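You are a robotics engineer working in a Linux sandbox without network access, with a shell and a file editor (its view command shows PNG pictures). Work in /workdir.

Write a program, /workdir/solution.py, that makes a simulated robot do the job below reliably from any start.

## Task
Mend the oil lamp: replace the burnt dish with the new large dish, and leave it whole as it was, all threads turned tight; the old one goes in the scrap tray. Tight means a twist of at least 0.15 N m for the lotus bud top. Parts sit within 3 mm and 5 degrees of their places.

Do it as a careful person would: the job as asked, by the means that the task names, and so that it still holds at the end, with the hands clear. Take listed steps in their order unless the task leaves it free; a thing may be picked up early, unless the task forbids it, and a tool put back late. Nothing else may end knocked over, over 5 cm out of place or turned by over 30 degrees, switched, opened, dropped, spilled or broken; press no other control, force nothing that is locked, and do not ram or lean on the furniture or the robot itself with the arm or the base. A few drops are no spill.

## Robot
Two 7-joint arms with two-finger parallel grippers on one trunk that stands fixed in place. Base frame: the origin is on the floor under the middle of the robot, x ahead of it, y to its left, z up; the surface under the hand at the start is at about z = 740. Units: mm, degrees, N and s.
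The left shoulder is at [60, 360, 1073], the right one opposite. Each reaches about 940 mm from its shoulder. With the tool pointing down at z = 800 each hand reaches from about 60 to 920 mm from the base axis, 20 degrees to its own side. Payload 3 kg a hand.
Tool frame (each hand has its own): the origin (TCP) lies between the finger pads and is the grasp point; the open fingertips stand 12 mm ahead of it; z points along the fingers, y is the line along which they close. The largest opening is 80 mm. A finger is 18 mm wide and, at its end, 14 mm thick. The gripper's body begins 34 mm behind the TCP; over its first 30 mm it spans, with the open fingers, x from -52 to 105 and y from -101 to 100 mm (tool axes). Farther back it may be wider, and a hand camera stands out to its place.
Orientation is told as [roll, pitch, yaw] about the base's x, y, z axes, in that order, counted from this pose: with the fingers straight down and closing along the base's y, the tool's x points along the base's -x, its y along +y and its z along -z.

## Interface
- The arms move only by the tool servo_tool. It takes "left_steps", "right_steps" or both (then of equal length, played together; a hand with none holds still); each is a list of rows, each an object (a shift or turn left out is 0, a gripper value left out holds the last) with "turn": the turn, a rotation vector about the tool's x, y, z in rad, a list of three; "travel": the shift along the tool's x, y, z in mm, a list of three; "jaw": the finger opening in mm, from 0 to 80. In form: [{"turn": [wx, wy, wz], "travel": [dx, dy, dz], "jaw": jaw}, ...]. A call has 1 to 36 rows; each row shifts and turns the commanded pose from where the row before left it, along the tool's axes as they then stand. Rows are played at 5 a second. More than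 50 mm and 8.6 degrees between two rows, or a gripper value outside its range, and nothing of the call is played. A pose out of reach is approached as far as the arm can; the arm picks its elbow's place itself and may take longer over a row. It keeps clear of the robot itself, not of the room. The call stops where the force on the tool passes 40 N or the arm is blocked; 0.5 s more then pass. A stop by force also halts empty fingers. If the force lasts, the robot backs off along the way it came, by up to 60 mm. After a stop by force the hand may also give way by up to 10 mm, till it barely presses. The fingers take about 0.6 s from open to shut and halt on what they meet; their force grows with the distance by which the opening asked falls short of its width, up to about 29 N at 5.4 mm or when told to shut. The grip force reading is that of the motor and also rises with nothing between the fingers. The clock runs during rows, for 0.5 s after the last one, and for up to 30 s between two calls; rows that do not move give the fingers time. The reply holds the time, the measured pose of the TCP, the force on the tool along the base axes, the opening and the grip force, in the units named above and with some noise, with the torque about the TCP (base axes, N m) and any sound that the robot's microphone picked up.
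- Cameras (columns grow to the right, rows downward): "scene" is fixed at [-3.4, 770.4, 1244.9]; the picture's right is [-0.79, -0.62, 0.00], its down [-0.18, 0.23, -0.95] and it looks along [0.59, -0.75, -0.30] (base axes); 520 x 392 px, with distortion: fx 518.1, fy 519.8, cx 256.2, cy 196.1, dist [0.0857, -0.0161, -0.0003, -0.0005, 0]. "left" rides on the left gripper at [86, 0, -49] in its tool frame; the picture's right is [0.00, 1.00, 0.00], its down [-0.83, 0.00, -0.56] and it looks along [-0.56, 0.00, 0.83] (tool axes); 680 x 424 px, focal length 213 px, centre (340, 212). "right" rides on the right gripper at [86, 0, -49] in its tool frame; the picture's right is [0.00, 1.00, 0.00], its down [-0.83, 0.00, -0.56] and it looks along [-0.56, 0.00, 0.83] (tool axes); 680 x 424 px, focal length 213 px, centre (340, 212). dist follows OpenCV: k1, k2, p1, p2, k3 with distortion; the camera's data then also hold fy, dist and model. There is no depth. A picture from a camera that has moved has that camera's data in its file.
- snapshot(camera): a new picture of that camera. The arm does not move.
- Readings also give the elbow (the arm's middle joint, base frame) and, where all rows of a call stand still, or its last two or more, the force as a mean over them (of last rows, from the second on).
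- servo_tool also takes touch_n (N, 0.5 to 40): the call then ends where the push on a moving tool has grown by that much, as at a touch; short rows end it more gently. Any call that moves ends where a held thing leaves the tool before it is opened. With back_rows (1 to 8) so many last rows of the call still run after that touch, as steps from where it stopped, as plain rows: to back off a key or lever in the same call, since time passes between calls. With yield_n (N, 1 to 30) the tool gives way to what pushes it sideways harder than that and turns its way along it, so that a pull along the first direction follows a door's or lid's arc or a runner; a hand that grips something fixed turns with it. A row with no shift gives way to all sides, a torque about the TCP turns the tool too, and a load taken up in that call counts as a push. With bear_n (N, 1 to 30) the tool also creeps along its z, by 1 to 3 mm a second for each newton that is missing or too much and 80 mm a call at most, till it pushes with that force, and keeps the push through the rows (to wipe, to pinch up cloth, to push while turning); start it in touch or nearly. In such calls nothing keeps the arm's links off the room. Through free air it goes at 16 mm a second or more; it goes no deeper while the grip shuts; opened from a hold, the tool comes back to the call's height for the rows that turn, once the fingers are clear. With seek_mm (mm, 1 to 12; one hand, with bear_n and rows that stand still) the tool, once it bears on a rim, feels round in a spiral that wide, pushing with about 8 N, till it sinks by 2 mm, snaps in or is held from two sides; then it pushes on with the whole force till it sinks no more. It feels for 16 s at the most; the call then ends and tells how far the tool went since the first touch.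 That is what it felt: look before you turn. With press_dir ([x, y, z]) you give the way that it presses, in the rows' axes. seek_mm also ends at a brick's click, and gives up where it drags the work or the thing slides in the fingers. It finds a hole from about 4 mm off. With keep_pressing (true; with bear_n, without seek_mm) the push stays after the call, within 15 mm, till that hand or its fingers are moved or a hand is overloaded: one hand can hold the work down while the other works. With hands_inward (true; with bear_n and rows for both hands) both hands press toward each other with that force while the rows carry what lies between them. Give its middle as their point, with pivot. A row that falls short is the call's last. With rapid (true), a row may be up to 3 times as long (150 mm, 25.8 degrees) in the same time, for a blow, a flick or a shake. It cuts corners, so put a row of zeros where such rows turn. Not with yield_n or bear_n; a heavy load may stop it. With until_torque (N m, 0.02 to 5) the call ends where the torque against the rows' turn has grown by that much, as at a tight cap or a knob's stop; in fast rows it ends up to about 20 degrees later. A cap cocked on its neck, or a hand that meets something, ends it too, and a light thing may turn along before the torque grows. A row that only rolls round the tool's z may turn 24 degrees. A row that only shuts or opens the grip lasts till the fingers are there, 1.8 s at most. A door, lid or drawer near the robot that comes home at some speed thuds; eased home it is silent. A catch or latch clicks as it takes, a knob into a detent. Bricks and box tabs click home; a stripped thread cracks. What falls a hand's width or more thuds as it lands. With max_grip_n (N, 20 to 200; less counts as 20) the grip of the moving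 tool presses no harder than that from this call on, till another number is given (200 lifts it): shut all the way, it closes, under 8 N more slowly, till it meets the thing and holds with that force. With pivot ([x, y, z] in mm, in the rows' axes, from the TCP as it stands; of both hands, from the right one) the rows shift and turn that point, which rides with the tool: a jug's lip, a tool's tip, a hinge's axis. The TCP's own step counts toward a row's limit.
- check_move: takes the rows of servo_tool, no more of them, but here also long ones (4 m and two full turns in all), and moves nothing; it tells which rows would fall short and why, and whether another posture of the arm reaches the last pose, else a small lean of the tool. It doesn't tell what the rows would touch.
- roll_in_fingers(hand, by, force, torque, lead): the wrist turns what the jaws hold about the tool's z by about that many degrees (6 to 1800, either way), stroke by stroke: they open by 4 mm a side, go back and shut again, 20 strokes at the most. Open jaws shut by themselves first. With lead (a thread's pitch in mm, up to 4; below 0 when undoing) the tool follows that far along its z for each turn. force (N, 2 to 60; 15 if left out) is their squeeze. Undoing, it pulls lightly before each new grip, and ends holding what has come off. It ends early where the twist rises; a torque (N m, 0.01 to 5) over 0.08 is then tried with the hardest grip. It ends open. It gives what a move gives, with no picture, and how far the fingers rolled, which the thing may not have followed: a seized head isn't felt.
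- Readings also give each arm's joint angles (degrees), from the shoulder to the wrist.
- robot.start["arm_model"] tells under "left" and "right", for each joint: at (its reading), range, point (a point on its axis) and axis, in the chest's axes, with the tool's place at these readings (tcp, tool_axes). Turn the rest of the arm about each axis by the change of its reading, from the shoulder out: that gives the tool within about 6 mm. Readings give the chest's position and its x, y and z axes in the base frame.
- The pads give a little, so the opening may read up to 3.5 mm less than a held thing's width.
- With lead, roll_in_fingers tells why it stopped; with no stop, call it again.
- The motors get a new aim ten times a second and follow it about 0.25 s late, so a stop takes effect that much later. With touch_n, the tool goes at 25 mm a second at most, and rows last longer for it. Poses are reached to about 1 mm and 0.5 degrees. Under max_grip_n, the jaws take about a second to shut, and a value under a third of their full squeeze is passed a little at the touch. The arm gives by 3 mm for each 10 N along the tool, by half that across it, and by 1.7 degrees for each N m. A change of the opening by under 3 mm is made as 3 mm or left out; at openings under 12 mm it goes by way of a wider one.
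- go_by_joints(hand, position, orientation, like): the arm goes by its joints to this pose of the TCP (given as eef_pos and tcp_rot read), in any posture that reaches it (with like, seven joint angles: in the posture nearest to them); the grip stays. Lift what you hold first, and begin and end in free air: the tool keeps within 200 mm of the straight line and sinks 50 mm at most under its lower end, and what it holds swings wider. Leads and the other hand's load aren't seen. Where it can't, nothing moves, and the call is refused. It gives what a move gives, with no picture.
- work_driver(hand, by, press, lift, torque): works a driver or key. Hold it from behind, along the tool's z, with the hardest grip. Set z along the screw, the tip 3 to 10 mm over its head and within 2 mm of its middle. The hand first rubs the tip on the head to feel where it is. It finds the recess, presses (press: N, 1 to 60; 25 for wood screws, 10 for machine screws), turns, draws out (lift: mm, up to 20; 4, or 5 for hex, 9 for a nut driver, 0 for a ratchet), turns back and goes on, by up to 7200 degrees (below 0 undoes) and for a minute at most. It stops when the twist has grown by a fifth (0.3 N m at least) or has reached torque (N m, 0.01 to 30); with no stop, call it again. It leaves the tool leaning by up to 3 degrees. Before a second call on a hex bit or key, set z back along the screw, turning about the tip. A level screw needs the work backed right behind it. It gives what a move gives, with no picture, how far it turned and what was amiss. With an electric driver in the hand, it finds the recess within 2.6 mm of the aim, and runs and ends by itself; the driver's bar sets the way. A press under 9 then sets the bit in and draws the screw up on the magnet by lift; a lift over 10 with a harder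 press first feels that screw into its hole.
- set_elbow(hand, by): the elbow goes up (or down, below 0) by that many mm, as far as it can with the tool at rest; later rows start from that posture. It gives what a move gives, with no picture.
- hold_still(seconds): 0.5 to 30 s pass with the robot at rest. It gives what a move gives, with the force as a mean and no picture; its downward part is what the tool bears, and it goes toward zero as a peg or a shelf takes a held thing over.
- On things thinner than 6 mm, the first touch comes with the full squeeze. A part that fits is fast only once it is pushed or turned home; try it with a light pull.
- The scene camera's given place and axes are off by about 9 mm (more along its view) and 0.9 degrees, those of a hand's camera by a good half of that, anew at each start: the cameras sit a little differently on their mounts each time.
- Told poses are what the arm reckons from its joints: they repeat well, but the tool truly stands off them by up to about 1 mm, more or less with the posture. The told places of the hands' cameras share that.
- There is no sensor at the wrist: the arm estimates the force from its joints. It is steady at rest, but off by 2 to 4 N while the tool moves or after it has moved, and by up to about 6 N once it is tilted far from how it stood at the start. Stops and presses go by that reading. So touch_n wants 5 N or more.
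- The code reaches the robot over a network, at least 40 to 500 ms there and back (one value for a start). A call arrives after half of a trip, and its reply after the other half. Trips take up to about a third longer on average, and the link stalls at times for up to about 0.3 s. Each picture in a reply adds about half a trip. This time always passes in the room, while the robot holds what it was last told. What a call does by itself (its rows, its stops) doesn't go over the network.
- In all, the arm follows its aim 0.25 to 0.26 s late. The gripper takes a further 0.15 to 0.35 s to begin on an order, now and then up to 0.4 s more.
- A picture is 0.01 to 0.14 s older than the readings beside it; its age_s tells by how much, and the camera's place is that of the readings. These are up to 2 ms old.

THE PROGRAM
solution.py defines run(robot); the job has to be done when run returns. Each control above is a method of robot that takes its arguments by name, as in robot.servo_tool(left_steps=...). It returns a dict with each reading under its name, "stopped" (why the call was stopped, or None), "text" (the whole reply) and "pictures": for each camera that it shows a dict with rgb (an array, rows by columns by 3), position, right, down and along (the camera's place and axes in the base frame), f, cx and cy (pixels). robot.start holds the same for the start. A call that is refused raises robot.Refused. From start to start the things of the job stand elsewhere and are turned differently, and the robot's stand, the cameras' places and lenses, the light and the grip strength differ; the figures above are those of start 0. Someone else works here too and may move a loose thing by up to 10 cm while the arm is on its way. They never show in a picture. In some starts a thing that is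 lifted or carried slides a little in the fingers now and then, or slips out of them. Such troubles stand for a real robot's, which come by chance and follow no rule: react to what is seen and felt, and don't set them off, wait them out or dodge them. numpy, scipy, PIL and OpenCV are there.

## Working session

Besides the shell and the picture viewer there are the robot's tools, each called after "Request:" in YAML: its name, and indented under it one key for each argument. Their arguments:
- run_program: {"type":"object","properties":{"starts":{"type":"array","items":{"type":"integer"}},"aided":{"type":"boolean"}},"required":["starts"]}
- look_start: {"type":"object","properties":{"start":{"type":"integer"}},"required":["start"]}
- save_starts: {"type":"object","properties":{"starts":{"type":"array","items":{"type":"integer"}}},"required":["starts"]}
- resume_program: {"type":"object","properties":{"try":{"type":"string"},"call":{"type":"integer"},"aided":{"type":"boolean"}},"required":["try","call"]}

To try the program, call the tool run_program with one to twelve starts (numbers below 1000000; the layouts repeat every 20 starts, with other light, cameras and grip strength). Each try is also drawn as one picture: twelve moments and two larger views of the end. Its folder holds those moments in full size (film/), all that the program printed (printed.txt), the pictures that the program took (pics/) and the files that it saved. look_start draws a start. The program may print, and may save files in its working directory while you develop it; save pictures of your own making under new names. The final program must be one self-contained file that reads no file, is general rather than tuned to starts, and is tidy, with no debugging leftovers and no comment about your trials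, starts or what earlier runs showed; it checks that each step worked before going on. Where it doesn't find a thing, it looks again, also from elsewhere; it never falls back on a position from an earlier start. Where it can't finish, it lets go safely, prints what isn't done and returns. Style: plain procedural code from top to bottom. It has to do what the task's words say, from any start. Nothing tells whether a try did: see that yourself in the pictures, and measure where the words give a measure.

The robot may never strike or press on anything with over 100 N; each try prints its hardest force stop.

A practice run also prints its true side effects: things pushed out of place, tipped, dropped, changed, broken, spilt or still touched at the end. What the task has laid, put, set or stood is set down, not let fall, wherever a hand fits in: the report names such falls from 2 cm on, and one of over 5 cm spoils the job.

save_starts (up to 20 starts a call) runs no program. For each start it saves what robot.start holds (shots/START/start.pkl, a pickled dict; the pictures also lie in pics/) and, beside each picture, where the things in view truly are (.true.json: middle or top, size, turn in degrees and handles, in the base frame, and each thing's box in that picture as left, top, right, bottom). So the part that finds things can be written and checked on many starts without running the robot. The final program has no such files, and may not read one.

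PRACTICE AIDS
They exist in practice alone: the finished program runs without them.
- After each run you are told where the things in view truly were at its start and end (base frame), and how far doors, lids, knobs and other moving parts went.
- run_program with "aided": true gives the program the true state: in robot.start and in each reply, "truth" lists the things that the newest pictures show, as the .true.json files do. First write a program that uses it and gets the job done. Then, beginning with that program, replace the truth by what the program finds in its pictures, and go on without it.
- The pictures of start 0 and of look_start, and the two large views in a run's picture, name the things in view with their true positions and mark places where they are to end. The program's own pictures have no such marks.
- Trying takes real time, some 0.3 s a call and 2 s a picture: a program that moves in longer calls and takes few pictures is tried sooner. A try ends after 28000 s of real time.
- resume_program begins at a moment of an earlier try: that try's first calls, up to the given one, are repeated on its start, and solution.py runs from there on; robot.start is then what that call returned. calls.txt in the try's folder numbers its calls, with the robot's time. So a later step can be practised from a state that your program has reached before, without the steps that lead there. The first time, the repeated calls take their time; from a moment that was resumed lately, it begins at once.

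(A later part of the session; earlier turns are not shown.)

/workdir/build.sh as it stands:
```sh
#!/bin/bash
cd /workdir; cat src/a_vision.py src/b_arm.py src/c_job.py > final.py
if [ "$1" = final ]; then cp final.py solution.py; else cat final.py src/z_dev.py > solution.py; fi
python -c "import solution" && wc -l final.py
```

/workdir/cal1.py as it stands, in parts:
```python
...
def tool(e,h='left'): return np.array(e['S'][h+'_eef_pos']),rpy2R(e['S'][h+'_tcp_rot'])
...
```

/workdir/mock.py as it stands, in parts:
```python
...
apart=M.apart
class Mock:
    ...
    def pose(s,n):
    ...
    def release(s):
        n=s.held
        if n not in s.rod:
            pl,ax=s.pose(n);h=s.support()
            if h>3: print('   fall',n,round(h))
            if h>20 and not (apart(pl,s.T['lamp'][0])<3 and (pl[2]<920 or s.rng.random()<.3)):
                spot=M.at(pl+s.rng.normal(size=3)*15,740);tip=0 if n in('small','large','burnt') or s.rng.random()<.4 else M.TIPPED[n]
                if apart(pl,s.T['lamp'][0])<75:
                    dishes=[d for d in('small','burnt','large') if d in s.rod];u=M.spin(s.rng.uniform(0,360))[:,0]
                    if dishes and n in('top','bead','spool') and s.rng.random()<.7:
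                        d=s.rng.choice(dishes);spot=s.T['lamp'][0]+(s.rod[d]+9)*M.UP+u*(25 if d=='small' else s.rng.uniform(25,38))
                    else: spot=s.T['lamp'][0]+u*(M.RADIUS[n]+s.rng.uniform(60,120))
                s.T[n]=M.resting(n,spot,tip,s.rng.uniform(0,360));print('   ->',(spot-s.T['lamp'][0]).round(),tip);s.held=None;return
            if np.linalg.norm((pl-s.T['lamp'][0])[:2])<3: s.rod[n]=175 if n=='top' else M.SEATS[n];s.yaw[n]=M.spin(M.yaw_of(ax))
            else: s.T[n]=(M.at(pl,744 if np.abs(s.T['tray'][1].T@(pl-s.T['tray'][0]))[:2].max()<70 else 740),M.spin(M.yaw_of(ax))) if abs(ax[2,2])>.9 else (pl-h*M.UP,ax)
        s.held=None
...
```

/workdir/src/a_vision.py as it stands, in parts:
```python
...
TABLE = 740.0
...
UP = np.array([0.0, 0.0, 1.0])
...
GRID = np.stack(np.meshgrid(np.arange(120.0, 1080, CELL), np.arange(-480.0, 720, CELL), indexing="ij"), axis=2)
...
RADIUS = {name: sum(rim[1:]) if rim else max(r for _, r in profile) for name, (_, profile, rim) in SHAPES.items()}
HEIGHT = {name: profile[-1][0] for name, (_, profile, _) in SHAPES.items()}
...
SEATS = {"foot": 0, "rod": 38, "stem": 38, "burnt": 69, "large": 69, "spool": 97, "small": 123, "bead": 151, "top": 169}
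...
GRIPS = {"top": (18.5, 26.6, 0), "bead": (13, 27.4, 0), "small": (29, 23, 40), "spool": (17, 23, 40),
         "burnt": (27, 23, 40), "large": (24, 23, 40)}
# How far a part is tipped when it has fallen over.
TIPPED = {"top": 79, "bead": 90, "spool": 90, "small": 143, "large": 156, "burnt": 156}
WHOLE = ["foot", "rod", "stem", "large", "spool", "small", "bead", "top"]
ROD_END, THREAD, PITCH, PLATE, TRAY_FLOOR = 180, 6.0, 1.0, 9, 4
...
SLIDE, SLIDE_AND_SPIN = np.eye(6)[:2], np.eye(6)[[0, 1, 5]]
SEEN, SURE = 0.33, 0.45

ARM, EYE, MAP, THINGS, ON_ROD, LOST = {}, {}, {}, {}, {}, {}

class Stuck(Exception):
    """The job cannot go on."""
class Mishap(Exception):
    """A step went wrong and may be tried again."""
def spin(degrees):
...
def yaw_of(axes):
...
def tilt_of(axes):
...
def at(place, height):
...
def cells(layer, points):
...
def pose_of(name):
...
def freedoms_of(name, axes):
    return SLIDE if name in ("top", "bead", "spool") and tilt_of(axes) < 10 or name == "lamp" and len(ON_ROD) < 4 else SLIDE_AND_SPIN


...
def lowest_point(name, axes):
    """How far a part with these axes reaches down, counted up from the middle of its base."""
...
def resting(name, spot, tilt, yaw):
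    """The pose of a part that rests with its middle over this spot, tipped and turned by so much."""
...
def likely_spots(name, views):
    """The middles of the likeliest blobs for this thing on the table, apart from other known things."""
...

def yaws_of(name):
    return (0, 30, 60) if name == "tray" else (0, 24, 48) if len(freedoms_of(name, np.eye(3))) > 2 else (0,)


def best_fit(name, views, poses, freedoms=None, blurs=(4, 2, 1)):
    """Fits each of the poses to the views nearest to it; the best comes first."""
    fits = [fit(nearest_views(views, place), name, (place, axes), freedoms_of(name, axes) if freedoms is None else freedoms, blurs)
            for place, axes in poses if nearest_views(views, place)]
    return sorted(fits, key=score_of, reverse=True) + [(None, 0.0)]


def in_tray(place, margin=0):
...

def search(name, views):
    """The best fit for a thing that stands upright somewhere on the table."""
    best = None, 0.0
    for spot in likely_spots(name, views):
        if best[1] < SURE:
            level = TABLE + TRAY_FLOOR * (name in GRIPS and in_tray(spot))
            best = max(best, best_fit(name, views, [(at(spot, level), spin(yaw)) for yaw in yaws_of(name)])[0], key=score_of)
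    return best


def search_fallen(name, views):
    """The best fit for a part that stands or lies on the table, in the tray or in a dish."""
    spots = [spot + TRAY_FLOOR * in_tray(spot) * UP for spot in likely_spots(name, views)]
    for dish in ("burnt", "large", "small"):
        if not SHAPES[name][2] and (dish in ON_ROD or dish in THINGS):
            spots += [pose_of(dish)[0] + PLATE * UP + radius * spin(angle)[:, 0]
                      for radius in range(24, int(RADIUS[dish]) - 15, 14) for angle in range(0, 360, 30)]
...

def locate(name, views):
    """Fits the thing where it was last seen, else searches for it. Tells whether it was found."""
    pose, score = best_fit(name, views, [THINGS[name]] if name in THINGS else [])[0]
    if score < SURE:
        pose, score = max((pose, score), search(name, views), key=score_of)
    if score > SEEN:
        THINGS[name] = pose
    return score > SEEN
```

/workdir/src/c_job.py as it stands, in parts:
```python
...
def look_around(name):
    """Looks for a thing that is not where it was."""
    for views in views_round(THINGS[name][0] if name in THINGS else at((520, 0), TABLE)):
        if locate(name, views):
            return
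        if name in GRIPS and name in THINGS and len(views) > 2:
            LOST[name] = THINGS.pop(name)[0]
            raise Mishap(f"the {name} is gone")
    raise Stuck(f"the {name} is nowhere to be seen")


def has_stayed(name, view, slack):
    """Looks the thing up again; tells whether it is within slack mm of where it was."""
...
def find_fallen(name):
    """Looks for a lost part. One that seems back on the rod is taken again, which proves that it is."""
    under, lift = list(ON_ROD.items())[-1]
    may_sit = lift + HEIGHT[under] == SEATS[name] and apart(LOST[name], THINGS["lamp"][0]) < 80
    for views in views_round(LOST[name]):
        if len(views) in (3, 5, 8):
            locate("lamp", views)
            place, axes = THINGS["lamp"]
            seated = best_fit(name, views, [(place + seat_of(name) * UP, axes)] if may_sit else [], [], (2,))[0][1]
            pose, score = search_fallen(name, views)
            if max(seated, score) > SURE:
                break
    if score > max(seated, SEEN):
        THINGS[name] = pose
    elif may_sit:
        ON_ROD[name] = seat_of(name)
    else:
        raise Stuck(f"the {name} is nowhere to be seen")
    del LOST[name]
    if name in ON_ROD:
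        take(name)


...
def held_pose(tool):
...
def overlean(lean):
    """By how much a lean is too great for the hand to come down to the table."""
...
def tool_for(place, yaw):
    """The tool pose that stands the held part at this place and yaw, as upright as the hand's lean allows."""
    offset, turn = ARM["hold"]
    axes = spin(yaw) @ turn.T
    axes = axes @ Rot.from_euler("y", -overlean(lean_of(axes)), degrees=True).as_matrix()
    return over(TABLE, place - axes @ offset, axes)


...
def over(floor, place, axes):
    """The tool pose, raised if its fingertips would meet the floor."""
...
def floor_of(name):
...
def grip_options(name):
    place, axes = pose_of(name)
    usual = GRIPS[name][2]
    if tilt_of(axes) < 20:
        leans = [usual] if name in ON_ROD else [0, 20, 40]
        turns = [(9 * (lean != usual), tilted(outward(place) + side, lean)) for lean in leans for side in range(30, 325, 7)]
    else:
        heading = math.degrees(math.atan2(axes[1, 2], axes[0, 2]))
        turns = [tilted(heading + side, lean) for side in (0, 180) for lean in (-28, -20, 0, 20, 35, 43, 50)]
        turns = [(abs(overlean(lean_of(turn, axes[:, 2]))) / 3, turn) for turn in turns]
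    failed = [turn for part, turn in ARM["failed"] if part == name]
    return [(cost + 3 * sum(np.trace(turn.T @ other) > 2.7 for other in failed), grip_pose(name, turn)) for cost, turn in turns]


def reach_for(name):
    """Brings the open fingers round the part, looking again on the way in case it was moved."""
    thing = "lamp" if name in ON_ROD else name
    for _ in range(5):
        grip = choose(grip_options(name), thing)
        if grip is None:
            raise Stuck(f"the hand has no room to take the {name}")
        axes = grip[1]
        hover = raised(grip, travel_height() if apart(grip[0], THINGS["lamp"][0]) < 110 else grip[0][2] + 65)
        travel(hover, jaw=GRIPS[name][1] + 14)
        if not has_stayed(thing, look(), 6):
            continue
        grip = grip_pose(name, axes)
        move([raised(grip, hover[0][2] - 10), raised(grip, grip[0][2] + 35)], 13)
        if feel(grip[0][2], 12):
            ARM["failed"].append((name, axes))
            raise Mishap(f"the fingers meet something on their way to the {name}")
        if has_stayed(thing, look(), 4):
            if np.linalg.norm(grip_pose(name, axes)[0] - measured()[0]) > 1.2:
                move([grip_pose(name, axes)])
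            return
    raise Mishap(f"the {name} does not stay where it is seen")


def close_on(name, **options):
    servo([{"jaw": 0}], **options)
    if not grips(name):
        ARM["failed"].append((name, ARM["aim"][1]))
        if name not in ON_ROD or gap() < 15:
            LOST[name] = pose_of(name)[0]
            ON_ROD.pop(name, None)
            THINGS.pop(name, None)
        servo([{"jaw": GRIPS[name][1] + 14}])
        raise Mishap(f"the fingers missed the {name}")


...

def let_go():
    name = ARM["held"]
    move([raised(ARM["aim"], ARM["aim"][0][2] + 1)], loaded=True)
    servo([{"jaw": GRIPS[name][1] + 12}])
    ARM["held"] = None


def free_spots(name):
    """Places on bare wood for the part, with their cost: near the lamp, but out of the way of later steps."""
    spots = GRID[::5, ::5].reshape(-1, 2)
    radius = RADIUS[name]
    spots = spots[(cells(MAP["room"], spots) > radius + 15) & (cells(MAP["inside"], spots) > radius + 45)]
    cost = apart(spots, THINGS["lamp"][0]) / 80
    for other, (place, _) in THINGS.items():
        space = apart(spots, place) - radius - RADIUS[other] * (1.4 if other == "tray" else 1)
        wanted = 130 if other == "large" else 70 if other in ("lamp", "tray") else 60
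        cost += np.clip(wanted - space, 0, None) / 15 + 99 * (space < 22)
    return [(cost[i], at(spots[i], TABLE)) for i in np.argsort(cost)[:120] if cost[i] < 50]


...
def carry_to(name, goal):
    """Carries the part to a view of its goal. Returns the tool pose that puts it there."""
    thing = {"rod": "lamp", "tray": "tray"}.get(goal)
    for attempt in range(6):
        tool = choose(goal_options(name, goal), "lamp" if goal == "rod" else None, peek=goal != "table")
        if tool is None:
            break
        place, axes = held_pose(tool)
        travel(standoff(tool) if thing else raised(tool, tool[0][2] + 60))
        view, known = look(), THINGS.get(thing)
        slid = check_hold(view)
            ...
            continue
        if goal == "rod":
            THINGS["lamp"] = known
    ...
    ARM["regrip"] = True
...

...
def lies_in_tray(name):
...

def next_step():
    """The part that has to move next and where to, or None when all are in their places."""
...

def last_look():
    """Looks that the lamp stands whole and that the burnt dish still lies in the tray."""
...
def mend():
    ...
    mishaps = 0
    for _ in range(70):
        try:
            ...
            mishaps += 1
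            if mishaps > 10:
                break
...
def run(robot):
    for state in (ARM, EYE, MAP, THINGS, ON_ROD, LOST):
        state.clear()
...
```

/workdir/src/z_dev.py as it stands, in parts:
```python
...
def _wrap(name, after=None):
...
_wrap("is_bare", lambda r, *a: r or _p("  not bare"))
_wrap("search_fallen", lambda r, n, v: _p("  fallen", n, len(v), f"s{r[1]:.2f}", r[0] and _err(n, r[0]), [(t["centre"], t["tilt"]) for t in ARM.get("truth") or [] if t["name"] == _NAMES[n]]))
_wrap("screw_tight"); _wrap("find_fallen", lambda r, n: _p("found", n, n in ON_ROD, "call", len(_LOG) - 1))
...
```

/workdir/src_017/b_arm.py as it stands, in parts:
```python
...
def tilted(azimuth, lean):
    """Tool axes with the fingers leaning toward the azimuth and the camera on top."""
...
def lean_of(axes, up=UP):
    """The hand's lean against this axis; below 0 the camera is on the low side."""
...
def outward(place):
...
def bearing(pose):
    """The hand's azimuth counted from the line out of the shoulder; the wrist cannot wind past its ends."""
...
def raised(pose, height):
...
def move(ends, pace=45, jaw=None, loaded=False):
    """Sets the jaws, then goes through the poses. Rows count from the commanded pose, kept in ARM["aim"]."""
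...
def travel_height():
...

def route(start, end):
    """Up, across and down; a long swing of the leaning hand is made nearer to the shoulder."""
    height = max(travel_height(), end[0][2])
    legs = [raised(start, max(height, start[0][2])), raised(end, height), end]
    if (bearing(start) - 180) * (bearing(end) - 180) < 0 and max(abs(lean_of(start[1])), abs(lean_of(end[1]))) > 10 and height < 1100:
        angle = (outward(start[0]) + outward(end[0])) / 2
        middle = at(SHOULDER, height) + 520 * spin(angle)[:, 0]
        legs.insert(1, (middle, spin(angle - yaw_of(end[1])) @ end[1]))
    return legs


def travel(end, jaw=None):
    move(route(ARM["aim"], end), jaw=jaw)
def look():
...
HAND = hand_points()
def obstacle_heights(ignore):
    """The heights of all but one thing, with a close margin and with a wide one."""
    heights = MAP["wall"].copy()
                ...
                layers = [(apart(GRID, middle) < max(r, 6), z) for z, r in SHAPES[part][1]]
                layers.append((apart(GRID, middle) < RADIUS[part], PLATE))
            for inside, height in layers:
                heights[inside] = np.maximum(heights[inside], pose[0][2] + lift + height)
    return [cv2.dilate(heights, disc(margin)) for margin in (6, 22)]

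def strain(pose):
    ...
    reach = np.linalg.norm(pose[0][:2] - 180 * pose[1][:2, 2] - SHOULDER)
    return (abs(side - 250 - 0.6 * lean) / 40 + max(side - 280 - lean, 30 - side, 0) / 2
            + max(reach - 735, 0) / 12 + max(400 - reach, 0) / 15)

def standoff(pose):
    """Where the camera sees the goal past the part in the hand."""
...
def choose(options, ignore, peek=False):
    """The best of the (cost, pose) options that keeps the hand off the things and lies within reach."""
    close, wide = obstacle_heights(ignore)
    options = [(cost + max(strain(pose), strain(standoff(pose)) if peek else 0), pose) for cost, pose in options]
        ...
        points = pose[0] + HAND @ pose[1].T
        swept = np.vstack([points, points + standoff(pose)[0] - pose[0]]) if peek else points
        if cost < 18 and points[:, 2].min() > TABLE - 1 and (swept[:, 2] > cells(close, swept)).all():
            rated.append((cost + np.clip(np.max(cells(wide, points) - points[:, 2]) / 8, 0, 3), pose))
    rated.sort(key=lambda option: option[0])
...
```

```bash
cd /workdir && python - <<'E'
def rep(a,b):
    global s
    assert s.count(a)==1,(s.count(a),a)
    s=s.replace(a,b)
s=open('src/a_vision.py').read()
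rep('{"top": 79, "bead": 90, "spool": 90, "small": 143, "large": 156, "burnt": 156}','{"top": 79, "bead": 90, "spool": 90}')
rep('name in ("top", "bead", "spool") and','name in TIPPED and')
a=s.index('def search(');b=s.index('def locate')
s=s[:a]+'''def search(name, views):
    """The best fit for a thing on the table. A small part may also lie tipped, or in a dish."""
    spots = [spot + TRAY_FLOOR * (name in GRIPS and in_tray(spot)) * UP for spot in likely_spots(name, views)]
    yaws = (0, 30, 60) if name == "tray" else (0, 24, 48) if len(freedoms_of(name, np.eye(3))) > 2 else (0,)
    poses = [(spot, spin(yaw)) for spot in spots for yaw in yaws]
    if name in TIPPED:
        spots += [pose_of(dish)[0] + PLATE * UP + radius * spin(angle)[:, 0]
                  for dish in DISHES if dish in ON_ROD or dish in THINGS
                  for radius in range(24, int(RADIUS[dish]) - 15, 14) for angle in range(0, 360, 30)]
        turns = [(0, 0)] + [(TIPPED[name], yaw) for yaw in range(0, 360 if name == "top" else 180, 30)]
        rough = ranked_fits(name, views, [resting(name, spot, *turn) for spot in spots for turn in turns], [], (4,))
        poses += [pose for pose, score in rough[:8] if score > 0.1]
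    return ranked_fits(name, views, poses)[0]


'''+s[b:]
a=s.index('def yaws_of');b=s.index('def best_fit')
s=s[:a]+s[b:]
s=s.replace("best_fit","ranked_fits")
rep('WHOLE = [','DISHES = ("burnt", "large", "small")\nWHOLE = [')
open('src/a_vision.py','w').write(s)

s=open('src/b_arm.py').read()
a=s.index('def route');b=s.index('def travel(')
s=s[:a]+'''def route(start, end):
    """Up, across and down. The leaning hand comes upright on the way to get past the shoulder's side."""
    height = max(travel_height(), end[0][2])
    legs = [raised(start, max(height, start[0][2])), raised(end, height), end]
    if min(bearing(start), bearing(end)) < 200 and max(abs(lean_of(start[1])), abs(lean_of(end[1]))) > 10 and height < 1100:
        sides = [(at(pose[0], height + 60), tilted(outward(pose[0]) + np.clip(bearing(pose), 20, 270), 0)) for pose in (start, end)]
        legs[1:1] = sides if abs(bearing(start) - bearing(end)) > 20 else []
    return legs


'''+s[b:]
open('src/b_arm.py','w').write(s)

s=open('src/c_job.py').read()
s=s.replace("best_fit","ranked_fits").replace("search_fallen","search")
rep('''        if name in GRIPS and name in THINGS and len(views) > 2:
            LOST[name] = THINGS.pop(name)[0]
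            raise Mishap(f"the {name} is gone")
''','')
rep('''            locate("lamp", views)
            place, axes = THINGS["lamp"]
''','')
rep('''    may_sit = lift + HEIGHT[under] == SEATS[name] and apart(LOST[name], THINGS["lamp"][0]) < 80
''','''    place, axes = THINGS["lamp"]
    may_sit = lift + HEIGHT[under] == SEATS[name] and apart(LOST[name], place) < 80
''')
rep('''        leans = [usual] if name in ON_ROD else [0, 20, 40]
        turns = [(9 * (lean != usual),''','''        leans = [usual] if name in ON_ROD else [-25, 0, 20, 40, 48]
        turns = [(6 * (lean != usual),''')
rep("(abs(overlean(lean_of(turn, axes[:, 2]))) / 3, turn)","(min(abs(overlean(lean_of(turn, axes[:, 2]))) / 3, 10), turn)")
rep('''    return over(TABLE, place - axes @ offset, axes)''','''    return over(TABLE, place - lowest_point(ARM["held"], axes @ turn) * UP - axes @ offset, axes)''')
rep("99 * (space < 22)","99 * (space < 45)")
rep('''        place, axes = held_pose(tool)
        travel(standoff''','''        place, axes = held_pose(tool)
        place[2] += lowest_point(name, axes)
        travel(standoff''')
rep('''    let_go()
    THINGS[name] = place, spin(yaw_of(axes))
    move([raised(ARM["aim"], tool[0][2] + 65)], 25)
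    has_stayed(name, look(), 5)
''','''    let_go()
    if ARM["regrip"] or tilt_of(axes) > 10:
        LOST[name] = place
        return
    THINGS[name] = at(place, TABLE + TRAY_FLOOR * (goal == "tray")), spin(yaw_of(axes))
    move([raised(ARM["aim"], tool[0][2] + 65)], 25)
    has_stayed(name, look(), 5)
''')
a=s.index('def next_step');b=s.index('def last_look')
s=s[:a]+'''def is_stray(name):
    """Whether a part has fallen into a dish or the tray, or close by the lamp."""
    return name in THINGS and (floor_of(name) > TABLE + 2 or apart(THINGS[name][0], THINGS["lamp"][0]) < RADIUS[name] + RADIUS["lamp"] + 35)


def next_step():
    """The part that has to move next and where to, or None when all are in their places.

    A stray part comes first; the lamp is taken apart as far as the hand needs room for it.
    """
    stack, strays = list(ON_ROD), [name for name in ("top", "bead", "small", "spool") if is_stray(name)]
    in_order = stack == WHOLE[:len(stack)]
    wanted = WHOLE[len(stack)] if in_order and stack != WHOLE else None
    if ARM["held"]:
        name = ARM["held"]
    elif strays or not in_order:
        name = next((name for name in strays if choose(grip_options(name), name)), stack[-1])
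    else:
        name = wanted if lies_in_tray("burnt") else "burnt"
    if name == "stem":
        raise Stuck(f"the hand has no room to take the {strays[0]}")
    return name and (name, "tray" if name == "burnt" else "rod" if name == wanted and not set(strays) - {name} else "table")


'''+s[b:]
open('src/c_job.py','w').write(s)
s=open('src/z_dev.py').read()
rep('_wrap("search_fallen"','_wrap("search"')
open('src/z_dev.py','w').write(s)
E
sed -i 's/if abs(ax\[2,2\])>.9 else (pl-h\*M.UP,ax)/if abs(ax[2,2])>.85 else M.resting(n,M.at(pl,740),M.TIPPED[n],math.degrees(math.atan2(ax[1,2],ax[0,2])))/' mock.py
cat > m2.sh <<'E'
#!/bin/bash
cd /workdir; export OMP_NUM_THREADS=1 OPENBLAS_NUM_THREADS=1
python mock.py $1 > /tmp/a.txt 2>&1 & python mock.py $2 > /tmp/b.txt 2>&1; wait
cat /tmp/a.txt /tmp/b.txt | grep -v "^The top is\|injected\|rammed top -2" | uniq -c | sed 's/np.float64//; s/^ *1 //' | cut -c1-150
E
chmod +x m2.sh; ./build.sh && ./m2.sh "0 1 2 3" "4 5 6 7"
```

```text
1150 final.py
   fall spool 65
   -> [-13. 205.   0.] 90
   fall small 68
   -> [ 84. 165.   0.] 0
0 True [0.0, 0.0] 528 213 ((-10.8), 'spool', [525.0, 406.0, 756.0]) (0, 6, [525.0, 406.0, 756.0]) cpu 33
   fall bead 27
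   fall spool 113
   fall top 37
   -> [171.  27.   0.] 0
1 True [-0.0, -0.0] 514 210 ((-2.7), 'small', [540.0, 280.0, 749.0]) (8, 7, [520.0, 100.0, 1130.0]) cpu 47
   fall bead 36
   -> [12. 23. 78.] 0
   fall spool 27
   fall burnt 45
   fall top 42
   -> [-152.  -46.    0.] 79
      7 Mishap: the hand finds no way to bring the top to the table
Stopped, as too much has gone wrong. Not done: the top is not on the lamp, the top is not tight.
Letting go where the hand is: the hand finds no way to bring the top to the table
2 False [0.0, -0.0] 437 173 ((-18.0), 'burnt', [509.0, 116.0, 834.0]) (8, 7, [520.0, 100.0, 1130.0]) cpu 54
   fall burnt 77
   fall top 65
   -> [-155.  -68.    0.] 79
      9 Mishap: the hand finds no way to bring the top to the table
Stopped, as too much has gone wrong. Not done: the top is not on the lamp, the top is not tight.
Letting go where the hand is: the hand finds no way to bring the top to the table
   short 15 [ 530.  203. 1051.] j 6 b 176
   short 37 [ 530.  203. 1080.] j 6 b 176
3 False [-0.0, 0.0] 389 154 ((0.1), 'tray', [521.0, 0.0, 763.0]) (0, 6, [530.0, 203.0, 1051.0]) cpu 38
   fall spool 26
   -> [203. 138.   0.] 90
   fall bead 55
   -> [124. 182.   0.] 90
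4 True [-0.0, 0.0] 592 237 ((-10.8), 'spool', [597.0, 37.0, 756.0]) (9, 7, [520.0, 100.0, 1130.0]) cpu 51
   fall bead 215
   -> [-36.  61.   0.] 0
   fall spool 29
Stopped, as the hand has no room to take the bead. Not done: the large is not on the lamp, the spool is not on the lamp, the small is not on the lamp,
5 False [] 242 101 ((-3.0), 'small', [540.0, 360.0, 749.0]) (9, 7, [520.0, 100.0, 1130.0]) cpu 27
   fall bead 66
   -> [-108.  -30.    0.] 90
   fall small 32
Stopped, as the hand has no room to take the bead. Not done: the bead is not on the lamp, the top is not on the lamp, the top is not tight.
6 False [0.0, 0.0] 316 130 ((-13.9), 'bead', [420.0, 260.0, 749.0]) (8, 7, [520.0, 100.0, 1130.0]) cpu 29
   fall small 43
7 True [0.0, 0.0] 472 192 ((2.3), 'tray', [372.0, -102.0, 763.0]) (8, 7, [520.0, 100.0, 1130.0]) cpu 24
```

```bash
cd /workdir && python - <<'E'
def rep(a,b):
    global s
    assert s.count(a)==1,(s.count(a),a)
    s=s.replace(a,b)
s=open('src/a_vision.py').read()
rep("ON_ROD, LOST = {}, {}, {}, {}, {}, {}","ON_ROD, LOST, STRAYS = {}, {}, {}, {}, {}, {}, set()")
open('src/a_vision.py','w').write(s)
s=open('src/b_arm.py').read()
rep('''    """The heights of all but one thing, with a close margin and with a wide one."""''','''    """The heights of all but one thing: as they are, with a close margin and with a wide one."""''')
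rep('''                layers.append((apart(GRID, middle) < RADIUS[part], PLATE))''','''                layers.append((apart(GRID, middle) < RADIUS[part], PLATE * (part in DISHES)))''')
rep("for margin in (6, 22)]","for margin in (0, 6, 22)]")
rep('''    close, wide = obstacle_heights(ignore)''','''    exact, close, wide = obstacle_heights(ignore)''')
rep('''        swept = np.vstack([points, points + standoff(pose)[0] - pose[0]]) if peek else points
        if cost < 18 and points[:, 2].min() > TABLE - 1 and (swept[:, 2] > cells(close, swept)).all():
''','''        body = points[HAND[:, 2] < -12]
        body = np.vstack([body, body + standoff(pose)[0] - pose[0]]) if peek else body
        if cost < 20 and (points[:, 2] > np.maximum(cells(exact, points), TABLE - 1)).all() and (body[:, 2] > cells(close, body)).all():
''')
rep('''    return (abs(side - 250 - 0.6 * lean) / 40 + max(side - 280 - lean, 30 - side, 0) / 2
''','''    backward = -pose[1][:, 2] @ spin(outward(pose[0]))[:, 0]
    return (abs(side - 250 - 0.6 * lean) / 40 + max(side - 280 - lean, 30 - side, 0) / 2 + 100 * max(backward - 0.35, 0)
''')
open('src/b_arm.py','w').write(s)
s=open('src/c_job.py').read()
a=s.index('def is_stray');b=s.index('def next_step')
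s=s[:a]+s[b:]
rep('''list(ON_ROD), [name for name in ("top", "bead", "small", "spool") if is_stray(name)]''','''list(ON_ROD), sorted(STRAYS & set(THINGS))''')
rep('''        THINGS[name] = pose
    elif may_sit''','''        THINGS[name] = pose
        STRAYS.add(name)
    elif may_sit''')
rep('''            raise Stuck(f"the hand has no room to take the {name}")
        axes''','''            STRAYS.add(name)
            raise Mishap(f"the hand has no room to take the {name}")
        axes''')
rep('''    THINGS.pop(name, None)
    if ON_ROD.pop''','''    THINGS.pop(name, None)
    STRAYS.discard(name)
    if ON_ROD.pop''')
rep("THINGS, ON_ROD, LOST):","THINGS, ON_ROD, LOST, STRAYS):")
rep('not set(strays) - {name} else','not strays else')
rep("mishaps > 10","mishaps > PATIENCE")
rep("for _ in range(70):","for _ in range(12 * PATIENCE):")
open('src/c_job.py','w').write(s)
s=open('src/a_vision.py').read()
rep("SEEN, SURE = 0.33, 0.45\n","SEEN, SURE = 0.33, 0.45\nPATIENCE = 10\n")
open('src/a_vision.py','w').write(s)
E
./build.sh && ./m2.sh "0 2 3 8 9" "5 6 10 11 12"
```

```text
1151 final.py
   fall spool 65
   -> [-13. 205.   0.] 90
   fall small 68
   -> [ 84. 165.   0.] 0
0 True [0.0, 0.0] 529 213 ((-10.8), 'spool', [525.0, 406.0, 756.0]) (0, 6, [525.0, 406.0, 756.0]) cpu 35
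   fall bead 36
   -> [12. 23. 78.] 0
   fall spool 27
   fall burnt 45
   fall top 42
   -> [-152.  -46.    0.] 79
2 True [0.0, -0.0] 608 242 ((-18.0), 'burnt', [509.0, 116.0, 834.0]) (0, 7, [580.0, 260.0, 763.0]) cpu 75
   fall burnt 77
   fall top 65
   -> [-155.  -68.    0.] 79
      9 Mishap: the hand finds no way to bring the top to the table
Stopped, as too much has gone wrong. Not done: the top is not on the lamp, the top is not tight.
Letting go where the hand is: the hand finds no way to bring the top to the table
   short 15 [ 530.  203. 1051.] j 6 b 176
   short 37 [ 530.  203. 1080.] j 6 b 176
3 False [-0.0, 0.0] 389 154 ((0.1), 'tray', [521.0, 0.0, 763.0]) (0, 6, [530.0, 203.0, 1051.0]) cpu 43
   fall top 212
   -> [-12.  29.  78.] 79
     10 Mishap: the hand has no room to take the bead
Stopped, as too much has gone wrong. Not done: the large is not on the lamp, the top is not on the lamp, the top is not tight, the burnt dish is not i
8 False [] 128 48 ((41.2), 'top', [454.0, 190.0, 1003.0]) (9, 7, [520.0, 100.0, 1130.0]) cpu 28
   fall top 209
   -> [ 88. -16.   0.] 0
9 True [-0.0, -0.0] 491 194 ((-1.9), 'small', [463.0, 147.0, 758.0]) (9, 7, [520.0, 100.0, 1130.0]) cpu 40
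   fall bead 215
   -> [-36.  61.   0.] 0
   fall spool 29
      6 Mishap: the bead does not stay where it is seen
Mishap: the hand has no room to take the bead
Stopped, as the hand has no room to take the bead. Not done: the large is not on the lamp, the spool is not on the lamp, the small is not on the lamp,
5 False [] 590 177 ((-8.6), 'foot', [567.0, 271.0, 756.0]) (9, 7, [520.0, 100.0, 1130.0]) cpu 129
   fall bead 66
   -> [-108.  -30.    0.] 90
   fall small 32
   fall bead 66
   -> [-85. -30.   0.] 90
6 True [-0.0, 0.0] 587 234 ((-13.9), 'bead', [420.0, 260.0, 749.0]) (7, 7, [581.0, 81.0, 784.0]) cpu 54
   fall small 47
10 True [0.1, 0.0] 472 192 ((0.1), 'tray', [476.0, -23.0, 763.0]) (9, 7, [520.0, 100.0, 1130.0]) cpu 27
   fall bead 45
11 True [0.0, 0.0] 474 192 ((2.1), 'tray', [502.0, -168.0, 763.0]) (8, 7, [520.0, 100.0, 1130.0]) cpu 34
   fall bead 64
   -> [ 30. -10.  78.] 90
     10 Mishap: the hand finds no way to bring the bead to the table
Stopped, as too much has gone wrong. Not done: the large is not on the lamp, the small is not on the lamp, the bead is not on the lamp, the top is not
Letting go where the hand is: the hand finds no way to bring the bead to the table
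12 False [] 225 76 ((-33.4), 'burnt', [626.0, -46.0, 785.0]) (8, 7, [520.0, 100.0, 1130.0]) cpu 29
```

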